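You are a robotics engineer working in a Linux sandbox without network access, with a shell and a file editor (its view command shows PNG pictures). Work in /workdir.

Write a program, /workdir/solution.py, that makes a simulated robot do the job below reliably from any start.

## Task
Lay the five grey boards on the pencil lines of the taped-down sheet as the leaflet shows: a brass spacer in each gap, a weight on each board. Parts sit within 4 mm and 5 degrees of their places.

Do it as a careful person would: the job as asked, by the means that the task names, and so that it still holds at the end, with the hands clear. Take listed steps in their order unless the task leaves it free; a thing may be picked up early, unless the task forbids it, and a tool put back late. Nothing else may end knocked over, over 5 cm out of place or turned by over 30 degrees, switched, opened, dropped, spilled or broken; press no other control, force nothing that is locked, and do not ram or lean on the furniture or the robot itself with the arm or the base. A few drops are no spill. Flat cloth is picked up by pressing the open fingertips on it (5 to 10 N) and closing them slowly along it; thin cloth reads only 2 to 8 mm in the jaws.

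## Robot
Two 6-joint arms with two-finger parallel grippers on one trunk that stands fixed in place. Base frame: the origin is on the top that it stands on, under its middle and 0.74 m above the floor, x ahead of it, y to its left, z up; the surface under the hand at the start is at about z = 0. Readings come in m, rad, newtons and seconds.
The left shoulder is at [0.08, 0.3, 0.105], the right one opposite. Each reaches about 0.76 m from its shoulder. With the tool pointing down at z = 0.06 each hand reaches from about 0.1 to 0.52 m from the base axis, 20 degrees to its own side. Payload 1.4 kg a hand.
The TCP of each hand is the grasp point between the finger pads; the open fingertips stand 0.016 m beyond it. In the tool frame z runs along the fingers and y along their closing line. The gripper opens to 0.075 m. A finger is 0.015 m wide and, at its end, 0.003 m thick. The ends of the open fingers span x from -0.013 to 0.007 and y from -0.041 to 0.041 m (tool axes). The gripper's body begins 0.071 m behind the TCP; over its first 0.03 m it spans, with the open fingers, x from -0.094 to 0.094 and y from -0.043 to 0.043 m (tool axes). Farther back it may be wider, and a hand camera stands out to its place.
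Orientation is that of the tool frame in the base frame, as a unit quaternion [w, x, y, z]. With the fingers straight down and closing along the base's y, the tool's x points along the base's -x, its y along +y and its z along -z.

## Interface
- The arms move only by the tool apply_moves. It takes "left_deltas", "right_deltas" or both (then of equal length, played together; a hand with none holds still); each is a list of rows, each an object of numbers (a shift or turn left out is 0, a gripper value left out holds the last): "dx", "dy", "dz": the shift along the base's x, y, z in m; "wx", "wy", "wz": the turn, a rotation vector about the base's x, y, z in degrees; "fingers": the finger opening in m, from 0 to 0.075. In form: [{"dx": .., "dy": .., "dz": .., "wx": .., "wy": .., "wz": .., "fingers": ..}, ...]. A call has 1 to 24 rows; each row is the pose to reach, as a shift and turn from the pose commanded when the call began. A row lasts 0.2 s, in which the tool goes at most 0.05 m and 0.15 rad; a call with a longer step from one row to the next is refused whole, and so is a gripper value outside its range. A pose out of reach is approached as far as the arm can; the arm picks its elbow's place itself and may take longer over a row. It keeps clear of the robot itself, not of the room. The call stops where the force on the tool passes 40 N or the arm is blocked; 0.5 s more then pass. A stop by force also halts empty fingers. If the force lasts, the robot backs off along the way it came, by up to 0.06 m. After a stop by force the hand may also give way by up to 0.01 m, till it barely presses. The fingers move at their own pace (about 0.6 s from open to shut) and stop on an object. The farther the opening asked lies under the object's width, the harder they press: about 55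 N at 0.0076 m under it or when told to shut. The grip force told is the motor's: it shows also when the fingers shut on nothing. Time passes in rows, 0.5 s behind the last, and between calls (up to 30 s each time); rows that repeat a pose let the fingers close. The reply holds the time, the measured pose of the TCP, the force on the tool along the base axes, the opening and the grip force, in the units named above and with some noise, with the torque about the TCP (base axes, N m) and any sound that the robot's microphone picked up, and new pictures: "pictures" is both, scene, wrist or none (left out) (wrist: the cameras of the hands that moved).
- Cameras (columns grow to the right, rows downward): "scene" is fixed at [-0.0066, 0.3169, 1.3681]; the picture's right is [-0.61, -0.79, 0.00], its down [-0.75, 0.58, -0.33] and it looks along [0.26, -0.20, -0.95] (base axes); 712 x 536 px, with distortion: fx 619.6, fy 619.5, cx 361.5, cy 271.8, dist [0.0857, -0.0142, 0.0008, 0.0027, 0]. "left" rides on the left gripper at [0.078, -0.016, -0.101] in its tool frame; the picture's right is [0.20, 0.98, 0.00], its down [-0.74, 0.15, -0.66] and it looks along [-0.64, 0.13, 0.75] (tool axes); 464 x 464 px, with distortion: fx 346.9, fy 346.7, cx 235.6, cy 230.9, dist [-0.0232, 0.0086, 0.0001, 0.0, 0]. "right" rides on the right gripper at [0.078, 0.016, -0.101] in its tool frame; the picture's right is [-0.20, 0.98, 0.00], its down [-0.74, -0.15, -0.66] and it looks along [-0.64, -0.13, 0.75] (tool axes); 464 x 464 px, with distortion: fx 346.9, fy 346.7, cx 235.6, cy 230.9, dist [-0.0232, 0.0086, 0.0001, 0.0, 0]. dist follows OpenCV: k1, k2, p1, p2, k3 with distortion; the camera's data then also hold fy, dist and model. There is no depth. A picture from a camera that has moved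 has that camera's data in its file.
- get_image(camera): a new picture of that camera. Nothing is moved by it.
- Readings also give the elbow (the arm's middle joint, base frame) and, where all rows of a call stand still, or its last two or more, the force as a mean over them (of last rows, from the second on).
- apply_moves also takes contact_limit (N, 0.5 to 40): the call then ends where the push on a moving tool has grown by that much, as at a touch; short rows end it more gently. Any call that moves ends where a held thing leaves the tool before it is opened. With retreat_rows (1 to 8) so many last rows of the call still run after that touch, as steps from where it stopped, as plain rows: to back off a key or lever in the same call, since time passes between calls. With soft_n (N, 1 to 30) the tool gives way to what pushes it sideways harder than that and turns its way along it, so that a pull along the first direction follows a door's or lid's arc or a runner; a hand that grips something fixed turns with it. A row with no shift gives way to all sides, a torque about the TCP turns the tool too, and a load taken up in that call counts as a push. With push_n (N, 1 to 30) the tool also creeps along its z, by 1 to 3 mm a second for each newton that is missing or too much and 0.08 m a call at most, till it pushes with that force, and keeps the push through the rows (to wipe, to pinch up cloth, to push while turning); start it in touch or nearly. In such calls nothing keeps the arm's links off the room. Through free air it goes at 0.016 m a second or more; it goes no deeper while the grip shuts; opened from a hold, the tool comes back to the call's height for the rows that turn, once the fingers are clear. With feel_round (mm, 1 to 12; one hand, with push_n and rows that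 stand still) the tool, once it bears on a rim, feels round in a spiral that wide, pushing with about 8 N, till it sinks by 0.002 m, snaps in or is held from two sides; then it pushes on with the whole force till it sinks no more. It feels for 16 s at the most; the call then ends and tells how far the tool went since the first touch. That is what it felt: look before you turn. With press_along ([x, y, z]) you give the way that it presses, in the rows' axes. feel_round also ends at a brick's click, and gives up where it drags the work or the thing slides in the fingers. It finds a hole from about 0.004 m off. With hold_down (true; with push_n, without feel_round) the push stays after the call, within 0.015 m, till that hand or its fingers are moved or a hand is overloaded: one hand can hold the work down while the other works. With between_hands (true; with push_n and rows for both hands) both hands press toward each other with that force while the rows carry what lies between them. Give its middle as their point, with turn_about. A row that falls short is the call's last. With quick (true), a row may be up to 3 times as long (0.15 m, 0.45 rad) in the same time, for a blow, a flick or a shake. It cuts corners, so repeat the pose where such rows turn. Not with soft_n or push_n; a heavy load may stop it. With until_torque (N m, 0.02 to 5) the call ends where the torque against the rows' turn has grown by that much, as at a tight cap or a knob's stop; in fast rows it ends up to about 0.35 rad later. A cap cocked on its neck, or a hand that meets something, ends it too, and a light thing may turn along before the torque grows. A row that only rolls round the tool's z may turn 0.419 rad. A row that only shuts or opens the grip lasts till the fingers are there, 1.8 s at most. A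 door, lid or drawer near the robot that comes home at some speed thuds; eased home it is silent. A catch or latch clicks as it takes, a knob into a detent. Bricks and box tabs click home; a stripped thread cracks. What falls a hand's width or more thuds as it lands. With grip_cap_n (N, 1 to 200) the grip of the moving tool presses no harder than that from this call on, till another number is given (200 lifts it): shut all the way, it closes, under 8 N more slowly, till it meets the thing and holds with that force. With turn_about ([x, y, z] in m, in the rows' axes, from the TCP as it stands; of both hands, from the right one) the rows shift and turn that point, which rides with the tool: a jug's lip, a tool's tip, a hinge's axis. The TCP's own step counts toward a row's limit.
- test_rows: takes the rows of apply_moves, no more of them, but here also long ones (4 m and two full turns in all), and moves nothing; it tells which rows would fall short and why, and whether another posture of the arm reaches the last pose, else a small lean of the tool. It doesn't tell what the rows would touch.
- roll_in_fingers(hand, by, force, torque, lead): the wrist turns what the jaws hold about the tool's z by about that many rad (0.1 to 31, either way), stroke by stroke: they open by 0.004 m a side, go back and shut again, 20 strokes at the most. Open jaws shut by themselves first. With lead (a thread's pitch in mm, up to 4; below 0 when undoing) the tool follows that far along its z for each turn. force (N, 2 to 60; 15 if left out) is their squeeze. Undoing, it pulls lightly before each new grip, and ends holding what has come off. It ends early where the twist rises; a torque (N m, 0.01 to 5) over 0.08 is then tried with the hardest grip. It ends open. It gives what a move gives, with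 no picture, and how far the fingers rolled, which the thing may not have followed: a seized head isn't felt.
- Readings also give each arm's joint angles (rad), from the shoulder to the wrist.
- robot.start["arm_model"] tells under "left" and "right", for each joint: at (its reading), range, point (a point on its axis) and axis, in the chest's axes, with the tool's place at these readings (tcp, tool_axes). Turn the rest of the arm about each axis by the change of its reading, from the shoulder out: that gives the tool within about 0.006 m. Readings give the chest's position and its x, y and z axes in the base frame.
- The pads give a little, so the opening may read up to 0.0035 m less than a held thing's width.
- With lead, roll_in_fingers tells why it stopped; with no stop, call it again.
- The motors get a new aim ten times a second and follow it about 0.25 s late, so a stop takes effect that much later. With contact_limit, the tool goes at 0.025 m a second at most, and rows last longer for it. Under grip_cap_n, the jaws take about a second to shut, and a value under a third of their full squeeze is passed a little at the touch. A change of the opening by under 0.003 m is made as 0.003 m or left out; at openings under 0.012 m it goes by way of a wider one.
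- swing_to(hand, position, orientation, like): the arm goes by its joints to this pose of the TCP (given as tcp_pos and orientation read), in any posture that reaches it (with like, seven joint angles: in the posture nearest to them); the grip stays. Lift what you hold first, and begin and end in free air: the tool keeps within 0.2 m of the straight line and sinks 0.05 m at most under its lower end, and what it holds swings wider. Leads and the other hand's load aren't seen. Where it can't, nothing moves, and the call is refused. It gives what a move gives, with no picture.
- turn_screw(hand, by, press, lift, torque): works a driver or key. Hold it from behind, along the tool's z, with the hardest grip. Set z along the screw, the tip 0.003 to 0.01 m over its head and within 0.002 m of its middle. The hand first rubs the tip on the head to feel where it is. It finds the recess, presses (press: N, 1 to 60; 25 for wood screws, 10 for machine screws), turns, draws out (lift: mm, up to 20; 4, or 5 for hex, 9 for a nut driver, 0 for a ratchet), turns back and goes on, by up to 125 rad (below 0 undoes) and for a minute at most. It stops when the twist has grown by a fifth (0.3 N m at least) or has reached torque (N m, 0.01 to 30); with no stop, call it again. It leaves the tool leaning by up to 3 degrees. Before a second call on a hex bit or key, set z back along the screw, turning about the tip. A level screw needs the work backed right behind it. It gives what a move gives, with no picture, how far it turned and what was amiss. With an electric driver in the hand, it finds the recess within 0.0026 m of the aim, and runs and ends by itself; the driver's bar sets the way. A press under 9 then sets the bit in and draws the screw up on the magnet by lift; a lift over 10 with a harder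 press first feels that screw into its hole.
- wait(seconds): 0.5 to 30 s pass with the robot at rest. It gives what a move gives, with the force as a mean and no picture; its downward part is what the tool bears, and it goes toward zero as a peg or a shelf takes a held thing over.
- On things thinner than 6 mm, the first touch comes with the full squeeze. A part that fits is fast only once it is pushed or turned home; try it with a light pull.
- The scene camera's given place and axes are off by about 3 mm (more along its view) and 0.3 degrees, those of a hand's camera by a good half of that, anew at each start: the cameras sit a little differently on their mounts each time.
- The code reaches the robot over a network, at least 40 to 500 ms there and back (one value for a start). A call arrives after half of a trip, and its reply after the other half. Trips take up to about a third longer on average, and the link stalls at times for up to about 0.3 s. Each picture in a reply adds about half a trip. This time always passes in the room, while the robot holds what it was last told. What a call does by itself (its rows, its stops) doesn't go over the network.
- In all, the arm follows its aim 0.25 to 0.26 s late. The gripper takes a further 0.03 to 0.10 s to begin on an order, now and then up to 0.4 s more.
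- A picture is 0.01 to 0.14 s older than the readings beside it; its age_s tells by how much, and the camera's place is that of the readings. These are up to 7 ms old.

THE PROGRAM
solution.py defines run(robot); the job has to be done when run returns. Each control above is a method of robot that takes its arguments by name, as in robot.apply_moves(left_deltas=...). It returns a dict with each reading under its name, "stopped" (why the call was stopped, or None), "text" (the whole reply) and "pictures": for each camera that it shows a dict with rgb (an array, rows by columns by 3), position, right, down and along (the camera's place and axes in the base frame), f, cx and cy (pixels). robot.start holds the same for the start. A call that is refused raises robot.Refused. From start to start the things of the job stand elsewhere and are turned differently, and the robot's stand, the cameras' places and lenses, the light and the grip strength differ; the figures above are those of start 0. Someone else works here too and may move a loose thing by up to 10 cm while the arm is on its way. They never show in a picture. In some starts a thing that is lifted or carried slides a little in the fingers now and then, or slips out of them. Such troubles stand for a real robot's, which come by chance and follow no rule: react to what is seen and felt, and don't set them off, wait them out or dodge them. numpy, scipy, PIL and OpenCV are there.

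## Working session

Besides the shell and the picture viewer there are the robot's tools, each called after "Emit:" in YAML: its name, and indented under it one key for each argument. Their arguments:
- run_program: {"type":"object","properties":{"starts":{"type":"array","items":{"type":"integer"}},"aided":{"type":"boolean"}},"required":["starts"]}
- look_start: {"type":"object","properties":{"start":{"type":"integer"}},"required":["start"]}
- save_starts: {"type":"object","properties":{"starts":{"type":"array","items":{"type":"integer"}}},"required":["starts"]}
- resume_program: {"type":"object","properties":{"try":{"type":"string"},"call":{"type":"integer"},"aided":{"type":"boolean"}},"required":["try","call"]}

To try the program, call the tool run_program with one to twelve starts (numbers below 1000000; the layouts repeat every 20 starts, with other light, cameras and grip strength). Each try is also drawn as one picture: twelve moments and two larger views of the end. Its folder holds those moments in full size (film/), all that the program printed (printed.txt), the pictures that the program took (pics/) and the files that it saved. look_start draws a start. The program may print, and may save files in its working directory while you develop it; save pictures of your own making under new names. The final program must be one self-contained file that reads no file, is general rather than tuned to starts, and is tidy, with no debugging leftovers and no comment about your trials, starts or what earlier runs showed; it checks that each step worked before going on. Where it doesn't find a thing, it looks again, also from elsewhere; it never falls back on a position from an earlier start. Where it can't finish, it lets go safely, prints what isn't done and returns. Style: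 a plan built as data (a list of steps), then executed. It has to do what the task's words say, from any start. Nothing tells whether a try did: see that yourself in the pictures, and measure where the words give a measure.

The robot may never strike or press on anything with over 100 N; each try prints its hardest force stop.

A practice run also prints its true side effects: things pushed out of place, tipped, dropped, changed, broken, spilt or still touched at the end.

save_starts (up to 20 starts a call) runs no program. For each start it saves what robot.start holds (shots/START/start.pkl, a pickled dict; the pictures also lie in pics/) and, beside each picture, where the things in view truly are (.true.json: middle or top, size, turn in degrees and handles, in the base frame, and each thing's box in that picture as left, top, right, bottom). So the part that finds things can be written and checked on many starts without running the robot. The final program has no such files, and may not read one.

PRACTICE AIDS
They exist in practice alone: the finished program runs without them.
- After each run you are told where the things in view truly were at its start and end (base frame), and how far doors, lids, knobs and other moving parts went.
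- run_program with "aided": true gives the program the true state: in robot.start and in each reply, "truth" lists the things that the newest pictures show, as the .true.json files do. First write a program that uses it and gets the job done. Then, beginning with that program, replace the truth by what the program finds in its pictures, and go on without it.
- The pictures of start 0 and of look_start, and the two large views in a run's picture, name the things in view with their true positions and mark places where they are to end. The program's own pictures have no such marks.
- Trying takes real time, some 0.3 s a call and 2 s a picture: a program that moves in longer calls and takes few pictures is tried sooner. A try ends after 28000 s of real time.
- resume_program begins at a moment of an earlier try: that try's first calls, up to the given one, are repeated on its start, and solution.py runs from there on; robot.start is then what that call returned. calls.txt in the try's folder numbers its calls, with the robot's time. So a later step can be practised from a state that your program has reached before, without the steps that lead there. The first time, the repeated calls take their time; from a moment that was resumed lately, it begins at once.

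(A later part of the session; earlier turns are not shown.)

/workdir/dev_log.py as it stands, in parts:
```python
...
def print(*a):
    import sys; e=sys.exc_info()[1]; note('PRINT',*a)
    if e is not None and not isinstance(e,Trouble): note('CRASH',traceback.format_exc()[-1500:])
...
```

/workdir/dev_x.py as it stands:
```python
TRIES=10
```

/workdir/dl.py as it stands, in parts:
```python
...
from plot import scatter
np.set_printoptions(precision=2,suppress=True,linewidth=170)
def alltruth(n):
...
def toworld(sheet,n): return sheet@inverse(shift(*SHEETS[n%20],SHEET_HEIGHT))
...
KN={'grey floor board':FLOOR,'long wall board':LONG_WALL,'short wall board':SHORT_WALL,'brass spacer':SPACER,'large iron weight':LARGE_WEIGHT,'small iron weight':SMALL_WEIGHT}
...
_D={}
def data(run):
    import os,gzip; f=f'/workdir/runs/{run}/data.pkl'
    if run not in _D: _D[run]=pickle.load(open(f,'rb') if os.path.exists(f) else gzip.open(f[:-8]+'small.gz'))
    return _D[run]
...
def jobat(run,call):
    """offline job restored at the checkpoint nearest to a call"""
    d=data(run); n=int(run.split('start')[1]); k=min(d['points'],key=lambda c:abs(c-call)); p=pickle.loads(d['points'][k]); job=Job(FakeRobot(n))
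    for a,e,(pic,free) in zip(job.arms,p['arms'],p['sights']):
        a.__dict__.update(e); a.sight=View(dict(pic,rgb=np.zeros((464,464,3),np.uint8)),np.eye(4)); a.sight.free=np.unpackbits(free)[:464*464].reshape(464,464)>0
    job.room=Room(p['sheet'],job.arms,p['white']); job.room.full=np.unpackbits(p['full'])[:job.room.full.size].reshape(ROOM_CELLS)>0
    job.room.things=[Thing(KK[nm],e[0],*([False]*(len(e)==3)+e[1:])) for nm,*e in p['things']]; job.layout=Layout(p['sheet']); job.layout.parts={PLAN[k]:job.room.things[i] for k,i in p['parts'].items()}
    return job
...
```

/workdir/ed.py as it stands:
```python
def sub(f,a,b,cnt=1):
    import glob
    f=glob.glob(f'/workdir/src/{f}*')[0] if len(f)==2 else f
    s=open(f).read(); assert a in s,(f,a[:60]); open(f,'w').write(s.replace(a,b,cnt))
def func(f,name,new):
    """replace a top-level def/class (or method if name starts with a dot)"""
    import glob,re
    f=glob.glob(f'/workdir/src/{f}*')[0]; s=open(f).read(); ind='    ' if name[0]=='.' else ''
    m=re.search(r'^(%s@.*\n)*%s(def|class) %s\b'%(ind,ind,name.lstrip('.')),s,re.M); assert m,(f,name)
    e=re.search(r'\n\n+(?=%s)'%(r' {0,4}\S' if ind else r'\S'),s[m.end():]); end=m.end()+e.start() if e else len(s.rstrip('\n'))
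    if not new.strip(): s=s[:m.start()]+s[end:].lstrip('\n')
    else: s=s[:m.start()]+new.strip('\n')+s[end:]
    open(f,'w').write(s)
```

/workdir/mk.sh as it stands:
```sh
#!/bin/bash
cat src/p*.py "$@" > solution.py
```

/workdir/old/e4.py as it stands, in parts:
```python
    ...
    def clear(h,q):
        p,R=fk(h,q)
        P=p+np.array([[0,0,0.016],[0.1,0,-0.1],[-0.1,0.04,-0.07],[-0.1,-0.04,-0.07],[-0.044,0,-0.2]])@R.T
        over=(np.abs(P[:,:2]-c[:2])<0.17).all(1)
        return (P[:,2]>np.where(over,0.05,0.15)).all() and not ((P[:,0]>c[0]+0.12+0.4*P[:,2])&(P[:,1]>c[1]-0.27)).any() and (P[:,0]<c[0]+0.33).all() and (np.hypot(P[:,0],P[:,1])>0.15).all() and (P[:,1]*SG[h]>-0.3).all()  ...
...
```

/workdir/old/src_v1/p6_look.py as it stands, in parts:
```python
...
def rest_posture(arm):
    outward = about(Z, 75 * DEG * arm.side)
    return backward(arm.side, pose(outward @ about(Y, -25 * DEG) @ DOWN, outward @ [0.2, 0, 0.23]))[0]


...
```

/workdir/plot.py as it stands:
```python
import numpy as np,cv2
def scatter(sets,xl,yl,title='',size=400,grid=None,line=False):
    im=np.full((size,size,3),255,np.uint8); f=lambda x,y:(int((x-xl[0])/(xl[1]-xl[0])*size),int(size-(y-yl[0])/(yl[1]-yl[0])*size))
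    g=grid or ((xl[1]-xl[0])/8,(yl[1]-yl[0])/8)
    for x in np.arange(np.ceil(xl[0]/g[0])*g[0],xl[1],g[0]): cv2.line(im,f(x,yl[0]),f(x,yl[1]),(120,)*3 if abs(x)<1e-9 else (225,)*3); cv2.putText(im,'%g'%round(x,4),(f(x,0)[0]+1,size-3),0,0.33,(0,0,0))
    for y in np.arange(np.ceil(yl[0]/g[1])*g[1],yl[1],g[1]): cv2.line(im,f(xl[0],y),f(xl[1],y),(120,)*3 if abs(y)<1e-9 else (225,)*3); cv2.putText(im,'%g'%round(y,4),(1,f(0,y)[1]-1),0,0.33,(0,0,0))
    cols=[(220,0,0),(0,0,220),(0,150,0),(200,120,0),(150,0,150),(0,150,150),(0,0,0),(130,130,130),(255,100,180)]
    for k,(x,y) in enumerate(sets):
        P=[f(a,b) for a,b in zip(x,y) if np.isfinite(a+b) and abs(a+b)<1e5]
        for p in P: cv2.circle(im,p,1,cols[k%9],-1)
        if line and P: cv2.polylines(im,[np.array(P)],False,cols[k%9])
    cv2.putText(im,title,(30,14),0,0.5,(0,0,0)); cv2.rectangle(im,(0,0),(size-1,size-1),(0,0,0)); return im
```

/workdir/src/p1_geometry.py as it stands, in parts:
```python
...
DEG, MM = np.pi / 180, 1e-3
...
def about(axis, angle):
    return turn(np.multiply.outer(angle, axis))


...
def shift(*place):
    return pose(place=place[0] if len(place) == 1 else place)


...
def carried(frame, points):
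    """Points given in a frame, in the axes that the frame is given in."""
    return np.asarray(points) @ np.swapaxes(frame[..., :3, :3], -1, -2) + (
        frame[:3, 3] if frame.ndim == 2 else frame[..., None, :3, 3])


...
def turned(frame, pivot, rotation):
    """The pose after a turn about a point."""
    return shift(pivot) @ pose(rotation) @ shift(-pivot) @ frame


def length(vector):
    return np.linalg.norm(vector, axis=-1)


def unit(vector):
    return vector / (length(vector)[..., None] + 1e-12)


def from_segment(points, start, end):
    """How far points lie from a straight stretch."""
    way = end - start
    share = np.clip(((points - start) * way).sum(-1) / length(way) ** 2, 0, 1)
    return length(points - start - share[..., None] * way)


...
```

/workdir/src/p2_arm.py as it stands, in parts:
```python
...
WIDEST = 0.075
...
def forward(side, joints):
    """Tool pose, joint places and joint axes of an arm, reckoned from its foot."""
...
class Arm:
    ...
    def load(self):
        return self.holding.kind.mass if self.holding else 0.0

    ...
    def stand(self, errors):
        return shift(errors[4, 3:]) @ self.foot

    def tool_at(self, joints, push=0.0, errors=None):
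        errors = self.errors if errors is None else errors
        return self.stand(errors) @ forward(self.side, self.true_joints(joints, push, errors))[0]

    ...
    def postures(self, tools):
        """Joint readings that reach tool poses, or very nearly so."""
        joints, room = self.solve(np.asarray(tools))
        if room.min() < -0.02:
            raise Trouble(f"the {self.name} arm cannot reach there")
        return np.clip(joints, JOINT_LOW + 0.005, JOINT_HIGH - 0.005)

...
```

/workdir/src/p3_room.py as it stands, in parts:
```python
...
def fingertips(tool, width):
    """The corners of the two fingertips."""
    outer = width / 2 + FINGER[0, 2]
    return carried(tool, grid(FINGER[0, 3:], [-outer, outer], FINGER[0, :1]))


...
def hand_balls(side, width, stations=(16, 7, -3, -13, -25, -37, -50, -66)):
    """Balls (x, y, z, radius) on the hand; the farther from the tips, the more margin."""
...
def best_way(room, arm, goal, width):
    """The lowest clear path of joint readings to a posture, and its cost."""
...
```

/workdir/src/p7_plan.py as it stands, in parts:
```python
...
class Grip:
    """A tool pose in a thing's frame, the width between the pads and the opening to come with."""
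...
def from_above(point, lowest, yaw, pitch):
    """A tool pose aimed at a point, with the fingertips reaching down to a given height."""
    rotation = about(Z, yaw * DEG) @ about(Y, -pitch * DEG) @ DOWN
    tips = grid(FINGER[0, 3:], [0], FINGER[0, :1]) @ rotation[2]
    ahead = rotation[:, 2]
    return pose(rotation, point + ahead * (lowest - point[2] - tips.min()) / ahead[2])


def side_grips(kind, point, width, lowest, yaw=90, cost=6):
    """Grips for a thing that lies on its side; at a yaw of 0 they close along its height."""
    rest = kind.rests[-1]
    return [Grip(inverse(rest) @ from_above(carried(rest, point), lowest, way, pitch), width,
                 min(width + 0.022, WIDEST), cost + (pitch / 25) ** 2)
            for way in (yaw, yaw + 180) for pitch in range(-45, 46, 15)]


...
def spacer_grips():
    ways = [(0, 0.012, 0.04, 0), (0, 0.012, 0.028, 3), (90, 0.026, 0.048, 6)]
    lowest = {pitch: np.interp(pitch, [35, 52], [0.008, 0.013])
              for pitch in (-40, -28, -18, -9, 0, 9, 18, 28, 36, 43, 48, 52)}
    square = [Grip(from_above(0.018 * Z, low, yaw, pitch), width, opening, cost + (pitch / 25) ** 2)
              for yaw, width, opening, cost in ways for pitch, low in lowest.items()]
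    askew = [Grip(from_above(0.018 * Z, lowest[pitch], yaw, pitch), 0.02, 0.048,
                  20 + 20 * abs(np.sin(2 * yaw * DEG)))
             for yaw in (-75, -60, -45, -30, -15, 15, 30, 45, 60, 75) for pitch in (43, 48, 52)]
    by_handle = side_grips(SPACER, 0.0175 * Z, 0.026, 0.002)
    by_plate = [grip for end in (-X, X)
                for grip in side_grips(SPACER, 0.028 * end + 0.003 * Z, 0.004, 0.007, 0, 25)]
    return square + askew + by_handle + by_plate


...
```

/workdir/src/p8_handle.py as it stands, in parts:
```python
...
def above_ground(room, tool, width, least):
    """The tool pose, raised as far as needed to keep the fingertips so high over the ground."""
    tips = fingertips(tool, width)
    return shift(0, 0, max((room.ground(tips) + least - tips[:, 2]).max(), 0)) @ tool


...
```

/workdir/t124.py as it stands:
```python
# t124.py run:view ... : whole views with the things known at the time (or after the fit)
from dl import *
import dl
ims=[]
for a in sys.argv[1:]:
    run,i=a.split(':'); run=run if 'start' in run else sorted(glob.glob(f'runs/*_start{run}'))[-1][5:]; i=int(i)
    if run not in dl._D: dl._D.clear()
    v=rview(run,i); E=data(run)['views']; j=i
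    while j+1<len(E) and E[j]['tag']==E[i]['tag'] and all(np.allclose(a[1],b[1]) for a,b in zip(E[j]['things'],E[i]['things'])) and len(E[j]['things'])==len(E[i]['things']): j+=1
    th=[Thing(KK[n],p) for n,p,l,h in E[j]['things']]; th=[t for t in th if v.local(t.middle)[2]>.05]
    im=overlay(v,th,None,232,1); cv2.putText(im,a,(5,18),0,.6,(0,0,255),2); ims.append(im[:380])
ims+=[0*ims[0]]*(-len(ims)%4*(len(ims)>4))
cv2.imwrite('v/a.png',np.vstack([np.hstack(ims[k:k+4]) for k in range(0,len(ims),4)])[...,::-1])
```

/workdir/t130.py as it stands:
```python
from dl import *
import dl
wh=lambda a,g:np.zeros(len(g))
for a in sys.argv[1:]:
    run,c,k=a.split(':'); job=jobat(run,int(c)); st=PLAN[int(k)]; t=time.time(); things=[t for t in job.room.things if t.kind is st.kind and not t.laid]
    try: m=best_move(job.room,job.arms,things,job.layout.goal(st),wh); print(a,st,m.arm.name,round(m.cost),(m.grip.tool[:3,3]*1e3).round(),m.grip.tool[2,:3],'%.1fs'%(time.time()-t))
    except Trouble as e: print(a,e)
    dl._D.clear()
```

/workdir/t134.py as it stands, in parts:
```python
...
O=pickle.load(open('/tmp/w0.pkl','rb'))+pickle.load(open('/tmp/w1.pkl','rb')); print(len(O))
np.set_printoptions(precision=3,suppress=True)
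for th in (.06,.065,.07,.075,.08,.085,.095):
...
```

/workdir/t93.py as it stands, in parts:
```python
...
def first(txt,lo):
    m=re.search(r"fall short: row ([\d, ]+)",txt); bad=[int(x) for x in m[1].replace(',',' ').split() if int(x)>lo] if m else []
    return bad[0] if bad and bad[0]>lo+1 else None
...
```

```bash
cd /workdir && export OMP_NUM_THREADS=1 && cp -r src old/src_0104e && python - <<'E'
from ed import *
sub('p7','''    by_handle = side_grips(''','''    rolled = [Grip(turned(from_above(0.018 * Z, 0.008, 0, pitch), 0.014 * Z, about(X, roll * DEG)),
                   0.012, 0.04, 25) for roll in (-20, 20) for pitch in (-30, -15, 0, 15, 30)]
    by_handle = side_grips(''')
sub('p7','return square + askew + by_handle','return square + askew + rolled + by_handle')
E
python t130.py 038_start232:431:13; cat res.py; python res.py 038_start232:427; python ev.py 038_start257 0 500 150 | cut -c1-200 | head -60
```

```text
038_start232:431:13 lay spacer (near) right 81 [ 2.  4. 25.] [ 0.24 -0.34 -0.91] 7.0s
# res.py run:call ... -> dev_r.py
import sys,pickle,zlib,base64
R={}
for a in sys.argv[1:]:
    run,call=a.split(':'); call=int(call); import dl; d=dl.data(run)
    t=[float(l.split()[1]) for l in open(f'runs/{run}/calls.txt') if l.split() and l.split()[0]==str(call)][0]
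    R[t]=(call,base64.b64encode(zlib.compress(d['points'][call])).decode()); print(run,call,t)
open('dev_r.py','w').write(f'\nRESUME={R!r}\n')
038_start232 427 861.9
 stock14
105 flboM: Rc9t20w2 l48(.91,2mm,1°) w1.9 put l50(.85,6mm,2°) => 1.41 [-0.5 5.6 0.2] [-0.7 0.3 -1.3]
130 flboM: l52(.78,1mm,0°) pushL[010]t0 l54(.88,2mm,0°) => 0.26 [0.8 0.7 -0.0] [0.4 0.3 -0.0]
147 laweM: Rc3t38w18 l56(.91,2mm,1°) w17.0 p58(.78,1mm,1°) p59(.78,0mm,1°) put l60(.89,1mm,5°) => 0.34 [-1.4 0.3 -0.0] [-0.1 0.5 -4.8]
171 lowaR: Lc10t1w50 l62(.90,2mm,1°) w49.6 p64(.69,1mm,0°) p65(.82,1mm,0°) put l66(.80,1mm,1°) => 0.54 [-0.5 1.3 0.3] [-0.5 -0.3 0.0]
195 lowaL: Lc22t10w50 l68(.91,2mm,0°) w49.3 p70(.79,1mm,0°) p71(.79,0mm,0°) put l72(.80,1mm,0°) => 0.62 [1.4 0.0 -0.0] [0.1 0.2 -0.1]
216 shwaF: Lc41t1w50 l74(.82,1mm,0°) w49.6 p76(.75,2mm,0°) p77(.67,0mm,0°) put l78(.91,1mm,0°) => 0.84 [0.7 1.3 -0.1] [-0.1 0.0 -0.0]
238 shwaF: l80(.93,1mm,0°) pushL[010]t20 l82(.90,0mm,0°) => 0.52 [0.9 -0.1 -0.3] [-0.1 0.2 0.3]
255 shwaN: Lc14t20w50 l84(.94,1mm,0°) w49.6 p86(.46,1mm,0°) p87(.69,0mm,0°) put l88(.86,1mm,1°) => 0.37 [1.1 0.3 0.3] [-0.8 0.0 -0.0]
276 REVIEW stock14 flagged
282 spF: Rc5t35w12 l93(.86,1mm,1°) w11.5 p95(.84,1mm,1°) p96(.83,1mm,0°) put l97(.90,1mm,1°) => 0.09 [-0.1 -1.2 -0.1] [-1.2 0.8 0.3]
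308 spL: Lc3t9w12 l99(.92,3mm,1°) w11.5 p101(.84,1mm,0°) p102(.84,0mm,0°) put l103(.92,1mm,0°) => 0.41 [0.7 0.1 -0.3] [-0.3 0.3 0.2]
329 spR: Rc5t18w12 l105(.95,3mm,3°) w11.5 p107(.80,1mm,2°) p108(.80,0mm,0°) put l109(.86,1mm,1°) => 0.54 [0.3 1.4 0.3] [-0.9 -0.6 -0.3]
354 spN: Rc24t36w26> l111(.48,1mm,0°) !the spacer is not where it was thought to be stock14
371 spN: Lc6t28w12 l117(.55,3mm,0°) w11.5 p119(.86,1mm,0°) p120(.85,0mm,0°) put l121(.89,1mm,4°) => 0.16 [-0.3 -1.0 0.6] [-3.6 -0.1 0.1]
394 REVIEW stock14 flagged 10 l126(.88,0mm,3°) => 0.15 [-0.3 -1.3 0.3] [-4.3 0.5 0.6]
404 smweF: Lc2t15w18 l128(.61,1mm,2°) w17.0 p130(.77,1mm,1°) p131(.76,1mm,0°) put l132(.79,1mm,4°) => 0.33 [1.4 0.4 -0.1] [0.2 -0.5 -4.0]
427 smweL: Lc2t20w18 l134(.86,2mm,1°) w17.0 p136(.81,1mm,0°) p137(.82,0mm,0°) put l138(.83,1mm,1°) => 0.17 [0.7 0.2 -0.1] [0.5 -0.3 0.1]
448 smweR: Rc2t21w18 l140(.89,2mm,2°) w17.0 p142(.82,1mm,1°) p143(.82,0mm,0°) put l144(.78,1mm,4°) => 0.30 [1.2 0.2 -0.1] [-0.2 -0.3 -4.4]
470 smweN: Rc29t45w18 l146(.91,1mm,0°) w17.0 p148(.79,1mm,1°) p149(.73,0mm,0°) put l150(.89,2mm,1°) => 0.50 [1.9 0.4 -0.1] [0.0 0.2 -0.9]
493 REVIEW
```

```bash
cd /workdir && export OMP_NUM_THREADS=1 && cat > t149.py <<'E'
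# when did things that are not parts move?
from dl import *
import dl
for run in sys.argv[1:]:
    d=data(run); last={}
    for i,e in enumerate(d['views']):
        for t in e['truth'] or []:
            if t['name'] in KN: continue
            k=t['name']; c=np.array(t['centre'])
            L=last.setdefault(k,[])
            if not any(length(c-o)<0.0015 for o,_ in L):
                if L and min(length(c-o) for o,_ in L)<0.04: print(run,i,e['tag'],e.get('call'),k,L,'->',c,t['tilt'],t['yaw'])
                L.append([c,i])
            else:
                for o in L:
                    if length(c-o[0])<0.0015: o[1]=i
    dl._D.clear()
E
sed -i 's/np.set_printoptions(precision=2/np.set_printoptions(precision=3/' dl.py; python t149.py 038_start257; sed -i 's/np.set_printoptions(precision=3/np.set_printoptions(precision=2/' dl.py
```

```text
038_start257 0 None 3 small wall board [[array([ 0.21 , -0.465,  0.029]), 0]] -> [ 0.246 -0.465  0.029] 0 -90.0
038_start257 0 None 3 small wall board [[array([ 0.21 , -0.465,  0.029]), 0], [array([ 0.246, -0.465,  0.029]), 0]] -> [ 0.282 -0.465  0.029] 0 -90.0
038_start257 22 look_round 50 small wall board [[array([ 0.21 , -0.465,  0.029]), 22], [array([ 0.246, -0.465,  0.029]), 22], [array([ 0.282, -0.465,  0.029]), 22]] -> [ 0.318 -0.465  0.029] 0 -90.0
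038_start257 23 look_round 52 small wall board [[array([ 0.21 , -0.465,  0.029]), 23], [array([ 0.246, -0.465,  0.029]), 23], [array([ 0.282, -0.465,  0.029]), 23], [array([ 0.318, -0.465,  0.029]), 23]] -> [ 0.354 -0.465  0.029] 0 -90.0
038_start257 49 locate 109 small wall board [[array([ 0.21 , -0.465,  0.029]), 46], [array([ 0.246, -0.465,  0.029]), 47], [array([ 0.282, -0.465,  0.029]), 47], [array([ 0.318, -0.465,  0.029]), 46], [array([ 0.354, -0.465,  0.029]), 46]] -> [ 0.39  -0.465  0.029] 0 -90.0
038_start257 56 locate 150 six-sided bottom board [[array([ 0.23 , -0.325,  0.059]), 49]] -> [ 0.227 -0.331  0.059] 93 -180.0
```

```bash
cd /workdir && export OMP_NUM_THREADS=1 && python - <<'E'
from dl import *
np.set_printoptions(precision=3)
run='038_start257'; d=data(run)
for i in range(46,59):
    e=d['views'][i]; print(i,e['tag'],e['call'],e['name'],[(t['name'][:9],t['centre'],t['tilt']) for t in e['truth'] if t['name'][:3] in('six','gre','lar')], e['camera'][:3,3])
E
awk '$1>=100 && $1<=156' runs/038_start257/events.txt | cut -c1-200; python t124.py 038_start257:48 038_start257:49 038_start257:56 038_start257:57
```

```text
46 look_round 103 right [('grey floo', [0.415, -0.15, 0.061], 90), ('six-sided', [0.23, -0.325, 0.059], 90)] [-0.014 -0.377  0.221]
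47 look_round 105 right [('grey floo', [0.415, -0.15, 0.061], 90), ('six-sided', [0.23, -0.325, 0.059], 90)] [ 0.178 -0.156  0.228]
48 locate 107 right [('grey floo', [0.415, -0.15, 0.061], 90), ('large iro', [0.497, -0.23, 0.022], 0), ('six-sided', [0.23, -0.325, 0.059], 90)] [ 0.31  -0.202  0.307]
49 locate 109 right [('grey floo', [0.415, -0.15, 0.061], 90), ('large iro', [0.497, -0.23, 0.022], 0), ('six-sided', [0.23, -0.325, 0.059], 90)] [ 0.341 -0.132  0.244]
50 locate 128 left [('grey floo', [0.274, 0.215, 0.013], 0), ('large iro', [0.497, -0.23, 0.022], 0)] [0.196 0.14  0.217]
51 locate 130 left [('grey floo', [0.274, 0.215, 0.013], 0), ('large iro', [0.497, -0.23, 0.022], 0)] [0.259 0.228 0.241]
52 locate 133 left [('grey floo', [0.274, 0.215, 0.013], 0), ('large iro', [0.497, -0.23, 0.022], 0)] [0.26  0.274 0.177]
53 locate 135 left [('grey floo', [0.274, 0.215, 0.013], 0), ('large iro', [0.497, -0.23, 0.022], 0)] [0.306 0.223 0.17 ]
54 locate 145 left [('grey floo', [0.275, 0.21, 0.013], 0), ('large iro', [0.497, -0.23, 0.022], 0)] [0.267 0.313 0.215]
55 locate 147 left [('grey floo', [0.275, 0.21, 0.013], 0), ('large iro', [0.497, -0.23, 0.022], 0)] [0.21  0.209 0.231]
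56 locate 150 right [('grey floo', [0.275, 0.21, 0.013], 0), ('large iro', [0.497, -0.23, 0.022], 0), ('six-sided', [0.227, -0.331, 0.059], 93)] [ 0.339 -0.252  0.201]
57 locate 152 right [('grey floo', [0.275, 0.21, 0.013], 0), ('large iro', [0.497, -0.23, 0.022], 0), ('six-sided', [0.227, -0.331, 0.059], 93)] [ 0.358 -0.245  0.103]
58 put 160 right [('grey floo', [0.275, 0.21, 0.013], 0), ('large iro', [0.272, 0.207, 0.073], 0)] [0.197 0.099 0.129]
  105    218 stock 48 fbo lwa lwa lwe ssp ssp ssp ssp swa swa swe swe swe swe
  105    218 ADVANCE floor board (middle)
  105    218 MOVE floor board [420.0 -155.9 61.7] right cost 9 tilt 20 w 0.0023 final
  109    246   fit locate floor board [48, 49] 0.91 [1.6 1.6 -0.2] [0.4 0.4 0.0]
  114    259   picked, width 0.0019
  124    283   put
  130    298   fit locate floor board [50, 51] 0.85 [-0.5 5.6 0.2] [-0.7 0.3 -1.3]
  130    298   => fault 1.41 [-0.5 5.6 0.2] [-0.7 0.3 -1.3]
  130    298 ADVANCE floor board (middle)
  135    308   fit locate floor board [52, 53] 0.78 [0.0 -0.4 0.4] [-0.3 -0.1 0.0]
  143    324   pushed left [0. 1. 0.] tilt 0 miss [] []
  147    332   fit locate floor board [54, 55] 0.88 [1.4 0.6 -0.0] [0.4 0.3 -0.0]
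  147    332   => fault 0.26 [0.8 0.7 -0.0] [0.4 0.3 -0.0]
  147    332 ADVANCE large weight (middle)
  147    332 MOVE large weight [507.1 -234.3 12.6] right cost 3 tilt 38 w 0.018 final
  152    341   fit locate large weight [56, 57] 0.91 [-1.8 0.6 0.6] [0.5 -0.2 0.7]
```

View /workdir/v/a.png

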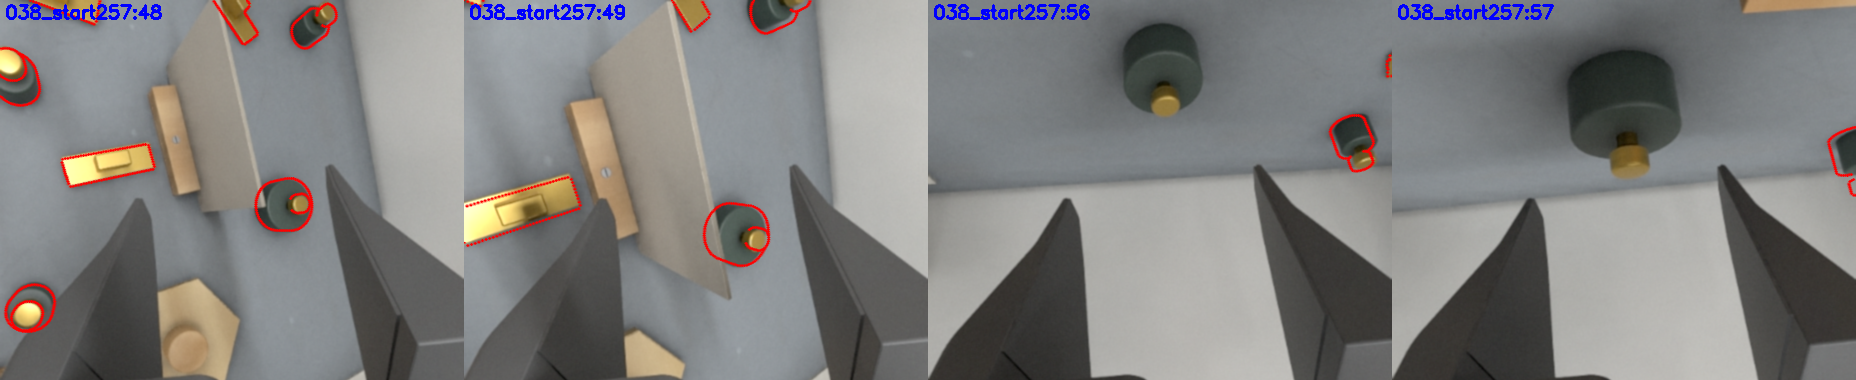

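```bash
cd /workdir && cat dev_log.py | head -120
```

```text
import pickle, time, traceback
LOG=[]; EV=[]; STATE={}
def note(*a):
    EV.append(' '.join(str(x) for x in a)); open('events.txt','a').write('%5d %6.0f '%(STATE['robot'].n,STATE['robot'].t)+EV[-1]+'\n')
class Spy:
    def __init__(s,r): s.r=r; s.start=r.start; s.n=0; s.t=0; s.truth=None
    def __getattr__(s,k):
        if k.startswith('__'): raise AttributeError(k)
        f=getattr(s.r,k)
        if k=='Refused': return f
        def g(**kw):
            r=f(**kw); s.n+=1; s.t=r.get('t',s.t) or s.t
            if k=='get_image': s.truth=r.get('truth')
            odd=[l for l in r['text'].split('\n') if not l.startswith(('t:','left_','right_','chest','left joints allow','right joints allow','stops so far'))] if k!='get_image' else []
            if odd or r.get('stopped'): note('STOP' if r.get('stopped') else 'TEXT',r.get('stopped'),' | '.join(odd)[:400],r.get('left_width'),r.get('right_width'))
            s.last=r
            return r
        return g
    def __reduce__(s): return (int,())
def keep(v,arm=None):
    job=STATE.get('job'); v.index=len(LOG)
    LOG.append(dict(tag=STATE.get('tag'),picture=dict(v.picture,rgb=cv2.imencode('.png',v.picture['rgb'])[1]),camera=v.camera,hand=v.hand_hulls,name=arm.name if arm else 'scene',white=None if arm is None else arm.white,
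      joints=None if arm is None else arm.joints,aim=None if arm is None else arm.aim,tool=None if arm is None else arm.tool,width=None if arm is None else arm.width,truth=STATE['robot'].truth,call=STATE['robot'].n,
      things=[(t.kind.name,t.pose.copy(),t.laid,arm is not None and t is arm.holding) for t in job.room.things] if job and job.room else []))
_vi=View.__init__
def _init(s,picture,camera,white=None,hand=(),doubt=2*MM,mat=()): _vi(s,picture,camera,white,hand,doubt,mat); s.hand_hulls=hand
View.__init__=_init
_hv=hand_view
def hand_view(arm,mat=()):
    v=_hv(arm,mat); keep(v,arm); return v
_sv=scene_view
def scene_view(arms,white=None):
    v=_sv(arms,white); keep(v); LOG[-1]['white']=white; return v
def f1(v,k=1e3): return '['+' '.join('%.1f'%(x*k) for x in v)+']'
def wrap(name,after=None,tag=True):
    f=globals()[name]
    def g(*a,**k):
        old=STATE.get('tag')
        if tag: STATE['tag']=name
        try: r=f(*a,**k)
        finally: STATE['tag']=old
        if after: after(r,*a,**k)
        return r
    globals()[name]=g
def _fit(r,thing,views,spread,reach=0.012,pivot=None):
    if STATE.get('tag')=='locate' or STATE.get('tag')=='put' and (reach==0.005 or r[1]>0.55):
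        d=difference(r[0],thing.pose); note('  fit',STATE['tag'],thing.kind.name,[v.index for v in views],'%.2f'%r[1],f1(d[3:]),f1(d[:3],1/DEG))
    STATE.setdefault('fits',[]).append((STATE.get('tag'),thing.kind.name,[v.index for v in views],thing.pose,r[0],r[1])) if STATE.get('tag') in('locate','put') else 0
wrap('fit',_fit,False)
def _sight(r,room,arm):
    LOG[-1]['drift']=r[1]
wrap('sight',_sight,False)
wrap('calibrate',lambda r,room,arm:note('calibrated',arm.name,len(LOG)))
wrap('look_round',lambda r,room,*a:note('stock',len(LOG),' '.join(sorted(t.kind.name[0]+t.kind.name.split()[-1][:2] for t in room.things))) or [note('PRINT fallen',t.kind.name,f1(t.middle),'t%.0f'%(np.arccos(min(1,abs(t.pose[2,2])))/DEG)) for t in room.things if t.fallen])
wrap('best_move',lambda m,*a:note('MOVE',m.thing.kind.name,f1(m.thing.middle),m.arm.name,'cost %.0f'%m.cost,'tilt %.0f'%(np.arccos(min(1,-m.tool[2,2]))/DEG),'w',m.grip.width,'final' if m.final else 'relay'))
wrap('locate'); wrap('put',lambda r,room,arm,*a:note('  put')); wrap('pick',lambda r,room,m:note('  picked, width',m.arm.width)); wrap('push',lambda r,room,arm,thing,grip,out,end:note('  pushed',arm.name,out,'tilt %.0f'%(np.arccos(min(1,-(end@grip.tool)[2,2]))/DEG),'miss [] []'))
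_ease=Arm.ease
def ease(s,tools,shake=1.8,rest=8,**o):
    _ease(s,tools,shake,rest,**o); STATE.setdefault('ease',[]).append((s.name,STATE.get('tag'),s.load,shake,rest,tools[-1],s.tool,s.postures(tools[-1]),s.joints,s.aim,s.trim.copy(),STATE['robot'].n))
Arm.ease=ease
_adv=Job.advance
def checkpoint(job):
    STATE.setdefault('points',{})[STATE['robot'].n]=pickle.dumps(dict(sheet=job.room.sheet,white=job.room.white,full=np.packbits(job.room.full),things=[(t.kind.name,t.pose,t.fallen,t.laid,t.measured) for t in job.room.things],looks=[PLAN.index(r) for r in job.looks],
        parts={PLAN.index(k):job.room.things.index(t) for k,t in job.layout.parts.items()},
        arms=[{k:v for k,v in a.__dict__.items() if k not in('robot','sight','holding')} for a in job.arms],sights=[(dict(a.sight.picture,rgb=None),np.packbits(a.sight.free)) for a in job.arms]))
def advance(s,step):
    checkpoint(s); note('ADVANCE',str(step)[4:]); _adv(s,step)
_me=Job.measure
def measure(s,thing):
    _me(s,thing); L=s.layout
    for step in [k for k,t in L.parts.items() if t is thing]:
        g=L.goal(step); d=difference(inverse(g)@nearest_like(L.parts[step],g),np.eye(4)); note('  => fault %.2f'%L.miss(step),f1(d[3:]),f1(d[:3],1/DEG))
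Job.advance=advance; Job.measure=measure
_rev=Job.review
def review(s):
    checkpoint(s); note('REVIEW'); _rev(s); note('flagged',*[PLAN.index(k) for k,t in s.layout.parts.items() if not t.laid])
Job.review=review
_print=print
def print(*a):
    import sys; e=sys.exc_info()[1]; note('PRINT',*a)
    if e is not None and not isinstance(e,Trouble): note('CRASH',traceback.format_exc()[-1500:])
_ji=Job.__init__
def _jinit(s,robot): _ji(s,robot); STATE['job']=s
Job.__init__=_jinit
def restore(job,blob):
    d=pickle.loads(blob); KK={k.name:k for k in GRIPS}
    for a,e,(p,free) in zip(job.arms,d['arms'],d['sights']):
        a.__dict__.update(e); a.sight=View(dict(p,rgb=np.zeros((464,464,3),np.uint8)),np.eye(4)); a.sight.free=np.unpackbits(free)[:464*464].reshape(464,464)>0
    job.room=Room(d['sheet'],job.arms,d['white']); job.room.full=np.unpackbits(d['full'])[:job.room.full.size].reshape(ROOM_CELLS)>0
    job.room.things=[Thing(KK[n],e[0],*([False]*(len(e)==3)+e[1:])) for n,*e in d['things']]; job.looks={PLAN[w] for w in d['looks']}; job.layout=Layout(d['sheet']); job.layout.parts={PLAN[k]:job.room.things[i] for k,i in d['parts'].items()}
    job.room.places=[Thing(s.kind,job.layout.place(s)) for s in PLAN if isinstance(s,Lay)]
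_tr=travel
def travel(room,arm,goal,fingers=None):
    try: _tr(room,arm,goal,fingers)
    except NoWay:
        note('NOWAY',arm.name,f1(arm.joints,1/DEG),f1(goal,1/DEG)); STATE.setdefault('noway',[]).append(dict(name=arm.name,joints=arm.joints,goal=goal,full=np.packbits(room.full),things=[(t.kind.name,t.pose,t.laid) for t in room.things],held=arm.held if arm.holding else None)); raise
RESUME=None; UPTO=None
_run=run
def run(robot):
    spy=STATE['robot']=Spy(robot)
    if UPTO: del PLAN[UPTO:]
    if RESUME:
        import base64,zlib; call,blob=min(RESUME.items(),key=lambda e:abs(e[0]-robot.start['t']))[1]; _ex=Job.execute; Job.execute=lambda s,plan:(restore(s,zlib.decompress(base64.b64decode(blob))),_ex(s,plan)); spy.n=call
        if not spy.start.get('pictures') or 'left' not in spy.start['pictures'] or 'right' not in spy.start['pictures']:
            fake=dict(right=[1,0,0],down=[0,1,0],along=[0,0,1],position=[0,0,0]); spy.start=dict(spy.start,pictures=dict(left=fake,right=fake))
    try: _run(spy)
    except Exception: note('CRASH',traceback.format_exc()[-1500:]); _print('crash')
    finally:
        job=STATE['job']; note('END',len(LOG),'views')
        data=dict(views=LOG,noway=STATE.get('noway'),fits=STATE.get('fits'),ease=STATE.get('ease'),points=STATE.get('points'),sheet=job.room.sheet if job.room else None,things=[(t.kind.name,t.pose,t.laid) for t in job.room.things] if job.room else [])
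        for a in job.arms: data[a.name]=dict(errors=a.errors,sightings=a.sightings,mount=a.nominal_mount,white=a.white)
        pickle.dump(data,open('data.pkl','wb'))
        import gzip; pickle.dump(dict(data,views=[dict(e,picture=dict(e['picture'],rgb=None)) for e in LOG]),gzip.open('small.gz','wb'))
```

```bash
cd /workdir && export OMP_NUM_THREADS=1 && sed -n 108,152p runs/038_start257/calls.txt | awk '{printf "%s:%s%s ",$1,$2,substr($4,1,1)}'; echo; ls runs/038_start257/film; cat > t150.py <<'E'
from dl import *
np.set_printoptions(precision=3)
run='038_start257'; d=data(run)
for e in d['ease']:
    if 108<e[-1]<152: print(e[0],e[1],e[-1],e[6][:3,3],(e[8]/DEG).round())
for c in (105,147):
    job=jobat(run,c); room=job.room; U=room.unseen
    m=(abs(U[:,0]-.23)<.04)&(abs(U[:,1]+.325)<.09); h={}
    for p in U[m]: k=(round(p[0]*100),round(p[1]*100)); h[k]=max(h.get(k,0),p[2])
    for x in range(26,19,-1): print(c,x,' '.join('%3.0f'%(h.get((x,y),0)*1e3) for y in range(-24,-42,-1)))
print(toworld(d['sheet'],257)@[.23,-.325,.059,1])
E
python t150.py
```

```text
108:246.4a 109:246.5g 110:248.2a 111:250.8a 112:253.1a 113:257.0a 114:258.8a 115:265.1a 116:269.0a 117:272.0a 118:275.4a 119:276.2a 120:277.4a 121:278.4a 122:280.4a 123:281.8a 124:282.9a 125:288.7a 126:292.2a 127:294.8a 128:294.8g 129:298.3a 130:298.4g 131:304.1a 132:304.9a 133:304.9g 134:307.8a 135:307.9g 136:309.9a 137:312.5a 138:315.1a 139:317.7a 140:319.5a 141:321.1a 142:322.0a 143:323.6a 144:328.7a 145:328.8g 146:332.2a 147:332.3g 148:335.8a 149:340.1a 150:340.2g 151:341.4a 152:341.5g 
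00_0s.png
01_33s.png
02_78s.png
03_114s.png
04_161s.png
05_245s.png
06_347s.png
07_484s.png
08_667s.png
09_787s.png
10_924s.png
11_1062s.png
right pick 111 [ 0.421 -0.16   0.125] [ 7. 22. 84. 75. 69. 98.]
right pick 112 [ 0.421 -0.156  0.115] [ 7. 22. 86. 73. 68. 98.]
right pick 114 [ 0.422 -0.155  0.137] [ 7. 22. 82. 77. 68. 99.]
right put 117 [0.279 0.161 0.066] [ 68.  25. 129. -38.  89. -98.]
right put 118 [0.278 0.163 0.058] [ 69.  27. 129. -40.  89. -97.]
left push 137 [0.283 0.279 0.042] [ -9. -10. 132.  56.  88.  80.]
left push 138 [0.283 0.278 0.027] [ -8.  -9. 135.  52.  89.  80.]
left push 139 [0.281 0.27  0.027] [ -6. -10. 136.  52.  89.  84.]
left push 140 [0.281 0.268 0.027] [ -5. -10. 136.  52.  89.  85.]
left push 141 [0.281 0.267 0.027] [ -5. -10. 136.  52.  89.  85.]
105 26   0   0   0   0   0   0   0   0   0   0   0   0   0   0   0   0   0   0
105 25   0   0   0   0   0   0   0   0   0   0   0   0   0  85  75  55   0   0
105 24   0   0   0   0   0   0   0 115 125  75  85  95 105 105  95  75   0   0
105 23   0   0   0   0  65   0  55  65 105  95  95  95  55   0   0   0   0   0
105 22   0   0   0   0   0   0   0   0   0   0   0   0   0   0   0   0   0   0
105 21   0   0   0   0   0   0   0   0   0   0   0   0   0   0   0   0   0   0
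105 20   0   0   0   0   0   0   0   0   0   0   0   0   0   0   0   0   0   0
147 26   0   0   0   0   0   0   0   0   0   0   0   0   0   0   0   0   0   0
147 25   0   0   0   0   0   0   0   0   0   0   0   0   0  85  75  55   0   0
147 24   0   0   0   0   0   0   0 115 125  75  85  95 105 105  95  75   0   0
147 23   0   0   0   0  65   0  55  65 105  95  95  95  55   0   0   0   0   0
147 22   0   0   0   0   0   0   0   0   0   0   0   0   0   0   0   0   0   0
147 21   0   0   0   0   0   0   0   0   0   0   0   0   0   0   0   0   0   0
147 20   0   0   0   0   0   0   0   0   0   0   0   0   0   0   0   0   0   0
[ 0.236 -0.33   0.059  1.   ]
```

```bash
cd /workdir && export OMP_NUM_THREADS=1 && grep -n "def park" -A14 src/p6_look.py; cat > t151.py <<'E'
from dl import *
np.set_printoptions(precision=3)
run='038_start257'; d=data(run)
job=jobat(run,147); room=job.room; arm=job.arms[1]
hexa=np.array([[.236,-.33+y,.059+z] for y in np.arange(-.06,.061,.005) for z in np.arange(-.052,.053,.004) if abs(y)+abs(z)*.577<.0605])
def check(name,j0,j1,width=.075):
    arm.joints=arm.aim=j0; arm.tool=arm.tool_at(j0); arm.width=width
    cost,path=best_way(room,arm,j1,width); c=np.vstack([j0,path]); print(name,'cost',cost); print((c/DEG).round())
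    S=np.vstack([np.linspace(a,b,40) for a,b in zip(c,c[1:])]); B=hand_balls(arm.side,width); T=arm.tool_at(S); P=carried(T,B[:,:3])
    D=(length(P[:,:,None]-hexa).min(-1)-B[:,3]); i,k=np.unravel_index(D.argmin(),D.shape); print(' hand min',D.min(),i/40,B[k],P[i,k])
    pl=carried(arm.stand(arm.errors),forward(arm.side,S)[1])
    for a,b in((1,2),(2,3),(3,4)):
        x=from_segment(hexa[None],pl[:,None,a],pl[:,None,b]).min(1); print(' link',a,b,x.min().round(3),x.argmin()/40)
E=[e for e in d['ease'] if e[0]=='right' and 108<e[-1]<152]
check('to weight',rest_posture(arm),d['views'][56]['joints'])
check('carry',E[2][8],E[3][8],.002)
tool=E[4][6]; tips=fingertips(tool,WIDEST); tip,ahead=tips[tips[:,2].argmin()],unit(tool[:3,2]*[1,1,0])
p=turned(tool,tip,about(np.cross(Z,ahead),20*DEG)); p=above_ground(room,shift(0,0,-.02)@p,WIDEST,.002); p=shift(-.035*ahead+.025*Z)@p
check('park',arm.postures(p),rest_posture(arm))
E
python t151.py
```

```text
54:def park(room, arm):
55-    if length(arm.joints - rest_posture(arm)) > 0.1:
56-        travel(room, arm, rest_posture(arm), WIDEST)
57-
58-
59-def survey(room, arm, spots, needs, distances, chance):
60-    """Views that show spots from several sides, as often as each needs; `needs` is used up."""
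61-    targets = chance.choice(len(spots), 90, p=needs / needs.sum())
62-    targets = spots[targets] + chance.normal(0, 0.015, (90, 3)) * [1, 1, 0]
63-    bearings = (-45, -20, 5, 30) + chance.uniform(0, 15, 4)
64-    joints = gazes(arm, targets, distances, bearings, (18, 32, 46, 58))
65-    cameras = arm.tool_at(joints) @ arm.mount()
66-    rays = spots + 0.02 * Z - cameras[:, None, :3, 3]
67-    sight = arm.sight.shows(rays @ cameras[:, :3, :3])
68-    rays, away = unit(rays), length(rays)
to weight cost 2.0
[[-75. -23.  99.  79.  90.  -0.]
 [  8.  19.  66.  73.  87.  -3.]
 [  8.  17.  83.  59.  87.  -3.]]
 hand min 0.11965840658469626 1.975 [ 0.083  0.018 -0.108  0.024] [ 0.333 -0.252  0.205]
 link 1 2 0.138 0.975
 link 2 3 0.251 0.975
 link 3 4 0.286 1.975
carry cost 2.1360869678042156
[[  7.  22.  82.  77.  68.  99.]
 [  7.  19.  74.  83.  67.  98.]
 [ 68.   7. 115.  -7.  89. -98.]
 [ 68.  25. 129. -38.  89. -98.]]
 hand min 0.15798170507451897 0.0 [-0.079 -0.035 -0.083  0.016] [ 0.387 -0.258  0.187]
 link 1 2 0.136 0.0
 link 2 3 0.239 0.0
 link 3 4 0.261 0.0
park cost 3.6536930234932647
[[ 69.  17. 116.   3.  89. -97.]
 [ 68.  11.  81.  43.  89. -98.]
 [-75. -20.  91.  85.  90.   0.]
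 [-75. -23.  99.  79.  90.  -0.]]
 hand min 0.16245216038254334 1.65 [0.007 0.041 0.016 0.   ] [ 0.315 -0.434  0.232]
 link 1 2 0.149 1.475
 link 2 3 0.277 0.0
 link 3 4 0.309 1.575
```

```bash
cd /workdir && export OMP_NUM_THREADS=1 && python - <<'E'
import gzip,pickle,glob,numpy as np
for f in sorted(glob.glob('runs/03[0-9]_*/small.gz')):
    d=pickle.load(gzip.open(f)); first={}
    for i,e in enumerate(d['views']):
        for t in e['truth'] or []:
            if t['name'][:3] in('six','pre'):
                k=t['name']; c=np.array(t['centre'])
                if k in first and np.linalg.norm(c-first[k][0])>.0015: print(f[5:17],k,first[k],e['call'],c,t['tilt'])
                first[k]=(c,e['call'])
E
./mk.sh dev_log.py dev_r.py dev_x.py; python -c "import solution"; awk 'length>100' src/*.py
```

```text
038_start257 six-sided bottom board (array([ 0.23 , -0.325,  0.059]), 109) 150 [ 0.227 -0.331  0.059] 93
```

Emit:
resume_program:
  try: "038_start232"
  call: 427
  aided: true

```text
start 232: the program ran to its end; ended at 1294 s after 205 calls; force stops 0; side effects: none; picture: runs/039_start232/film.png
truly, at the start (base frame, m): grey floor board middle [0.515, -0.3, 0.061], turned 0.0 degrees; long wall board middle [0.471, 0.383, 0.021], turned -84.0 degrees; long wall board middle [0.472, 0.3, 0.021], turned -92.0 degrees; short wall board middle [0.322, 0.39, 0.021], turned -91.0 degrees; short wall board middle [0.33, 0.306, 0.021], turned -83.0 degrees; brass spacer middle [0.337, -0.143, 0.021], turned -22.0 degrees; brass spacer middle [0.315, -0.212, 0.019], turned -90.0 degrees; brass spacer middle [0.338, -0.286, 0.021], turned 37.0 degrees; brass spacer middle [0.186, -0.287, 0.012], turned 18.0 degrees; large iron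 weight middle [0.444, -0.193, 0.022], turned 10.0 degrees; small iron weight middle [0.447, -0.393, 0.022], turned 177.0 degrees; small iron weight middle [0.622, -0.289, 0.022], turned -141.0 degrees; small iron weight middle [0.426, -0.309, 0.022], turned -118.0 degrees; small iron weight middle [0.292, -0.372, 0.022], turned 30.0 degrees; six-sided bottom board middle [0.33, -0.475, 0.059], turned -180.0 degrees; pressing pad middle [0.465, -0.475, 0.015], turned -90.0 degrees
truly, at the end (base frame, m): grey floor board middle [0.374, 0.06, 0.013], turned -90.0 degrees; long wall board middle [0.374, -0.027, 0.013], turned -90.0 degrees; long wall board middle [0.375, 0.148, 0.013], turned -90.0 degrees; short wall board middle [0.276, 0.059, 0.013], turned 180.0 degrees; short wall board middle [0.472, 0.06, 0.013], turned -180.0 degrees; brass spacer middle [0.442, 0.058, 0.024], turned 1.0 degrees; brass spacer middle [0.375, 0.002, 0.024], turned -90.0 degrees; brass spacer middle [0.375, 0.119, 0.024], turned 90.0 degrees; brass spacer middle [0.306, 0.059, 0.024], turned -180.0 degrees; large iron weight middle [0.375, 0.06, 0.036], turned 24.0 degrees; small iron weight middle [0.473, 0.058, 0.036], turned -98.0 degrees; small iron weight middle [0.274, 0.057, 0.036], turned -119.0 degrees; small iron weight middle [0.374, 0.148, 0.036], turned -40.0 degrees; small iron weight middle [0.376, -0.028, 0.036], turned 36.0 degrees; six-sided bottom board middle [0.33, -0.475, 0.059], turned -180.0 degrees; small wall board middle [0.31, -0.615, 0.029], turned -90.0 degrees
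```

```bash
cd /workdir && export OMP_NUM_THREADS=1 && python ev.py 039_start232 0 1000 150 | cut -c1-220; python t145.py 036 037 038 | tail -20
```

```text
427 spN: Rc73t20w12> l0(.94,1mm,6°) w75.0
431 spN: Rc84t15w12> l2(.92,1mm,1°) <436 TEXT None right hand out of reach, approached as far as the arm can: row 7 (row 7: the arm would meet the robot's body; short by 0.016 m and 0.0 rad) > !the right arm stopped shor
447 spN: Rc96t17w12> l7(.93,1mm,1°) <452 TEXT None right hand out of reach, approached as far as the arm can: row 5 (row 5: the arm would meet the robot's body; short by 0.012 m and 0.0 rad) > !the right arm stopped shor
465 spN: Rc127t6w12 l13(.92,1mm,0°) w11.6 p15(.76,1mm,1°) p16(.80,1mm,1°) put l17(.83,1mm,6°) => 0.36 [-0.2 -0.3 -0.4] [-5.4 -1.0 0.4]
488 REVIEW stock14 flagged 10 11 12 13 l24(.87,1mm,1°) => 0.57 [2.0 -1.0 0.6] [1.6 0.3 0.5] l26(.85,0mm,0°) => 0.38 [0.4 -0.3 0.4] [0.2 0.3 0.1] l28(.89,0mm,1°) => 0.05 [0.2 0.2 0.7] [2.4 -1.0 0.2] l30(.91,1mm,9°) => 0.2
518 smweF: Rc3t38w18 l32(.92,1mm,3°) w16.9 p34(.82,2mm,2°) p35(.79,0mm,0°) put l36(.88,1mm,2°) => 0.31 [0.9 -0.6 -0.1] [0.4 0.5 1.6]
541 smweL: Rc3t31w18 l38(.94,2mm,4°) w16.9 p40(.85,1mm,1°) p41(.83,0mm,0°) put l42(.87,1mm,1°) => 0.28 [-0.7 -0.9 -0.2] [-0.1 -0.0 -0.6]
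565 smweR: Rc1t11w18 l44(.73,1mm,7°) w16.9 p46(.80,1mm,1°) p47(.80,0mm,0°) put l48(.79,1mm,1°) => 0.38 [-1.3 -0.4 -0.0] [0.4 -0.6 -0.4]
587 smweN: Rc3t38w18 l50(.92,1mm,1°) w16.9 p52(.59,3mm,3°) p53(.74,1mm,2°) put l54(.78,3mm,3°) => 0.73 [-2.5 1.6 0.1] [-0.2 0.5 2.8]
610 REVIEW stock14 flagged 11 l61(.88,0mm,1°) => 0.35 [0.3 -0.5 0.1] [-0.4 0.3 -0.0] !PRINT All steps are done. END 63 views
large weight 22 lean, ahead, aside, tool ahead, aside, up: mean [ 0.43 -0.12  0.23  0.14  0.33  1.6 ] sd [0.15 0.7  0.67 0.69 1.   0.43] slope -0.24 corr [0.64 0.04]
long wall 44 lean, ahead, aside, tool ahead, aside, up: mean [ 0.26 -0.06 -0.31  0.05 -0.12  0.43] sd [0.14 0.8  0.69 0.73 0.69 0.86] slope -0.05 corr [0.72 0.42]
short wall 42 lean, ahead, aside, tool ahead, aside, up: mean [ 0.18  0.33 -0.01  0.17  0.03  0.48] sd [0.11 0.82 0.67 0.7  0.69 0.89] slope 1.73 corr [0.61 0.53]
spacer w 39 lean, ahead, aside, tool ahead, aside, up: mean [ 0.45  0.75  0.    0.5  -0.13  2.39] sd [0.19 1.07 0.79 0.7  0.91 0.94] slope 1.48 corr [0.3  0.52]
spacer 72 lean, ahead, aside, tool ahead, aside, up: mean [0.42 0.62 0.22 0.47 0.13 2.11] sd [0.2  1.49 0.85 0.83 0.88 0.97] slope 1.67 corr [0.31 0.32]
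small weight 85 lean, ahead, aside, tool ahead, aside, up: mean [0.47 0.47 0.03 0.66 0.12 1.61] sd [0.16 1.2  0.93 0.8  0.85 0.76] slope 1.07 corr [0.55 0.4 ]
```

```bash
cd /workdir && export OMP_NUM_THREADS=1 && ./mk.sh dev_log.py dev_x.py; python -c "import solution"; python t96.py 9 12 2; df -h . | tail -1; du -sh runs
```

```text
9  fboR22 lweR2 lwaL11 lwaL11 swaL12 swaL10 sspR4 sspR5 sspR4 sspR34 sweL2 sweL2 sweR1 swe- 14s
11  fboR10 lweL2 lwaL11 lwaL13 swaL11 swaL11 sspL3 sspL3 sspL5 sspR17L2 sweL1 sweL1 sweL3 sweR12 27s
/dev/vda        252G  8.8G   73G  11% /
6.9G	runs
```

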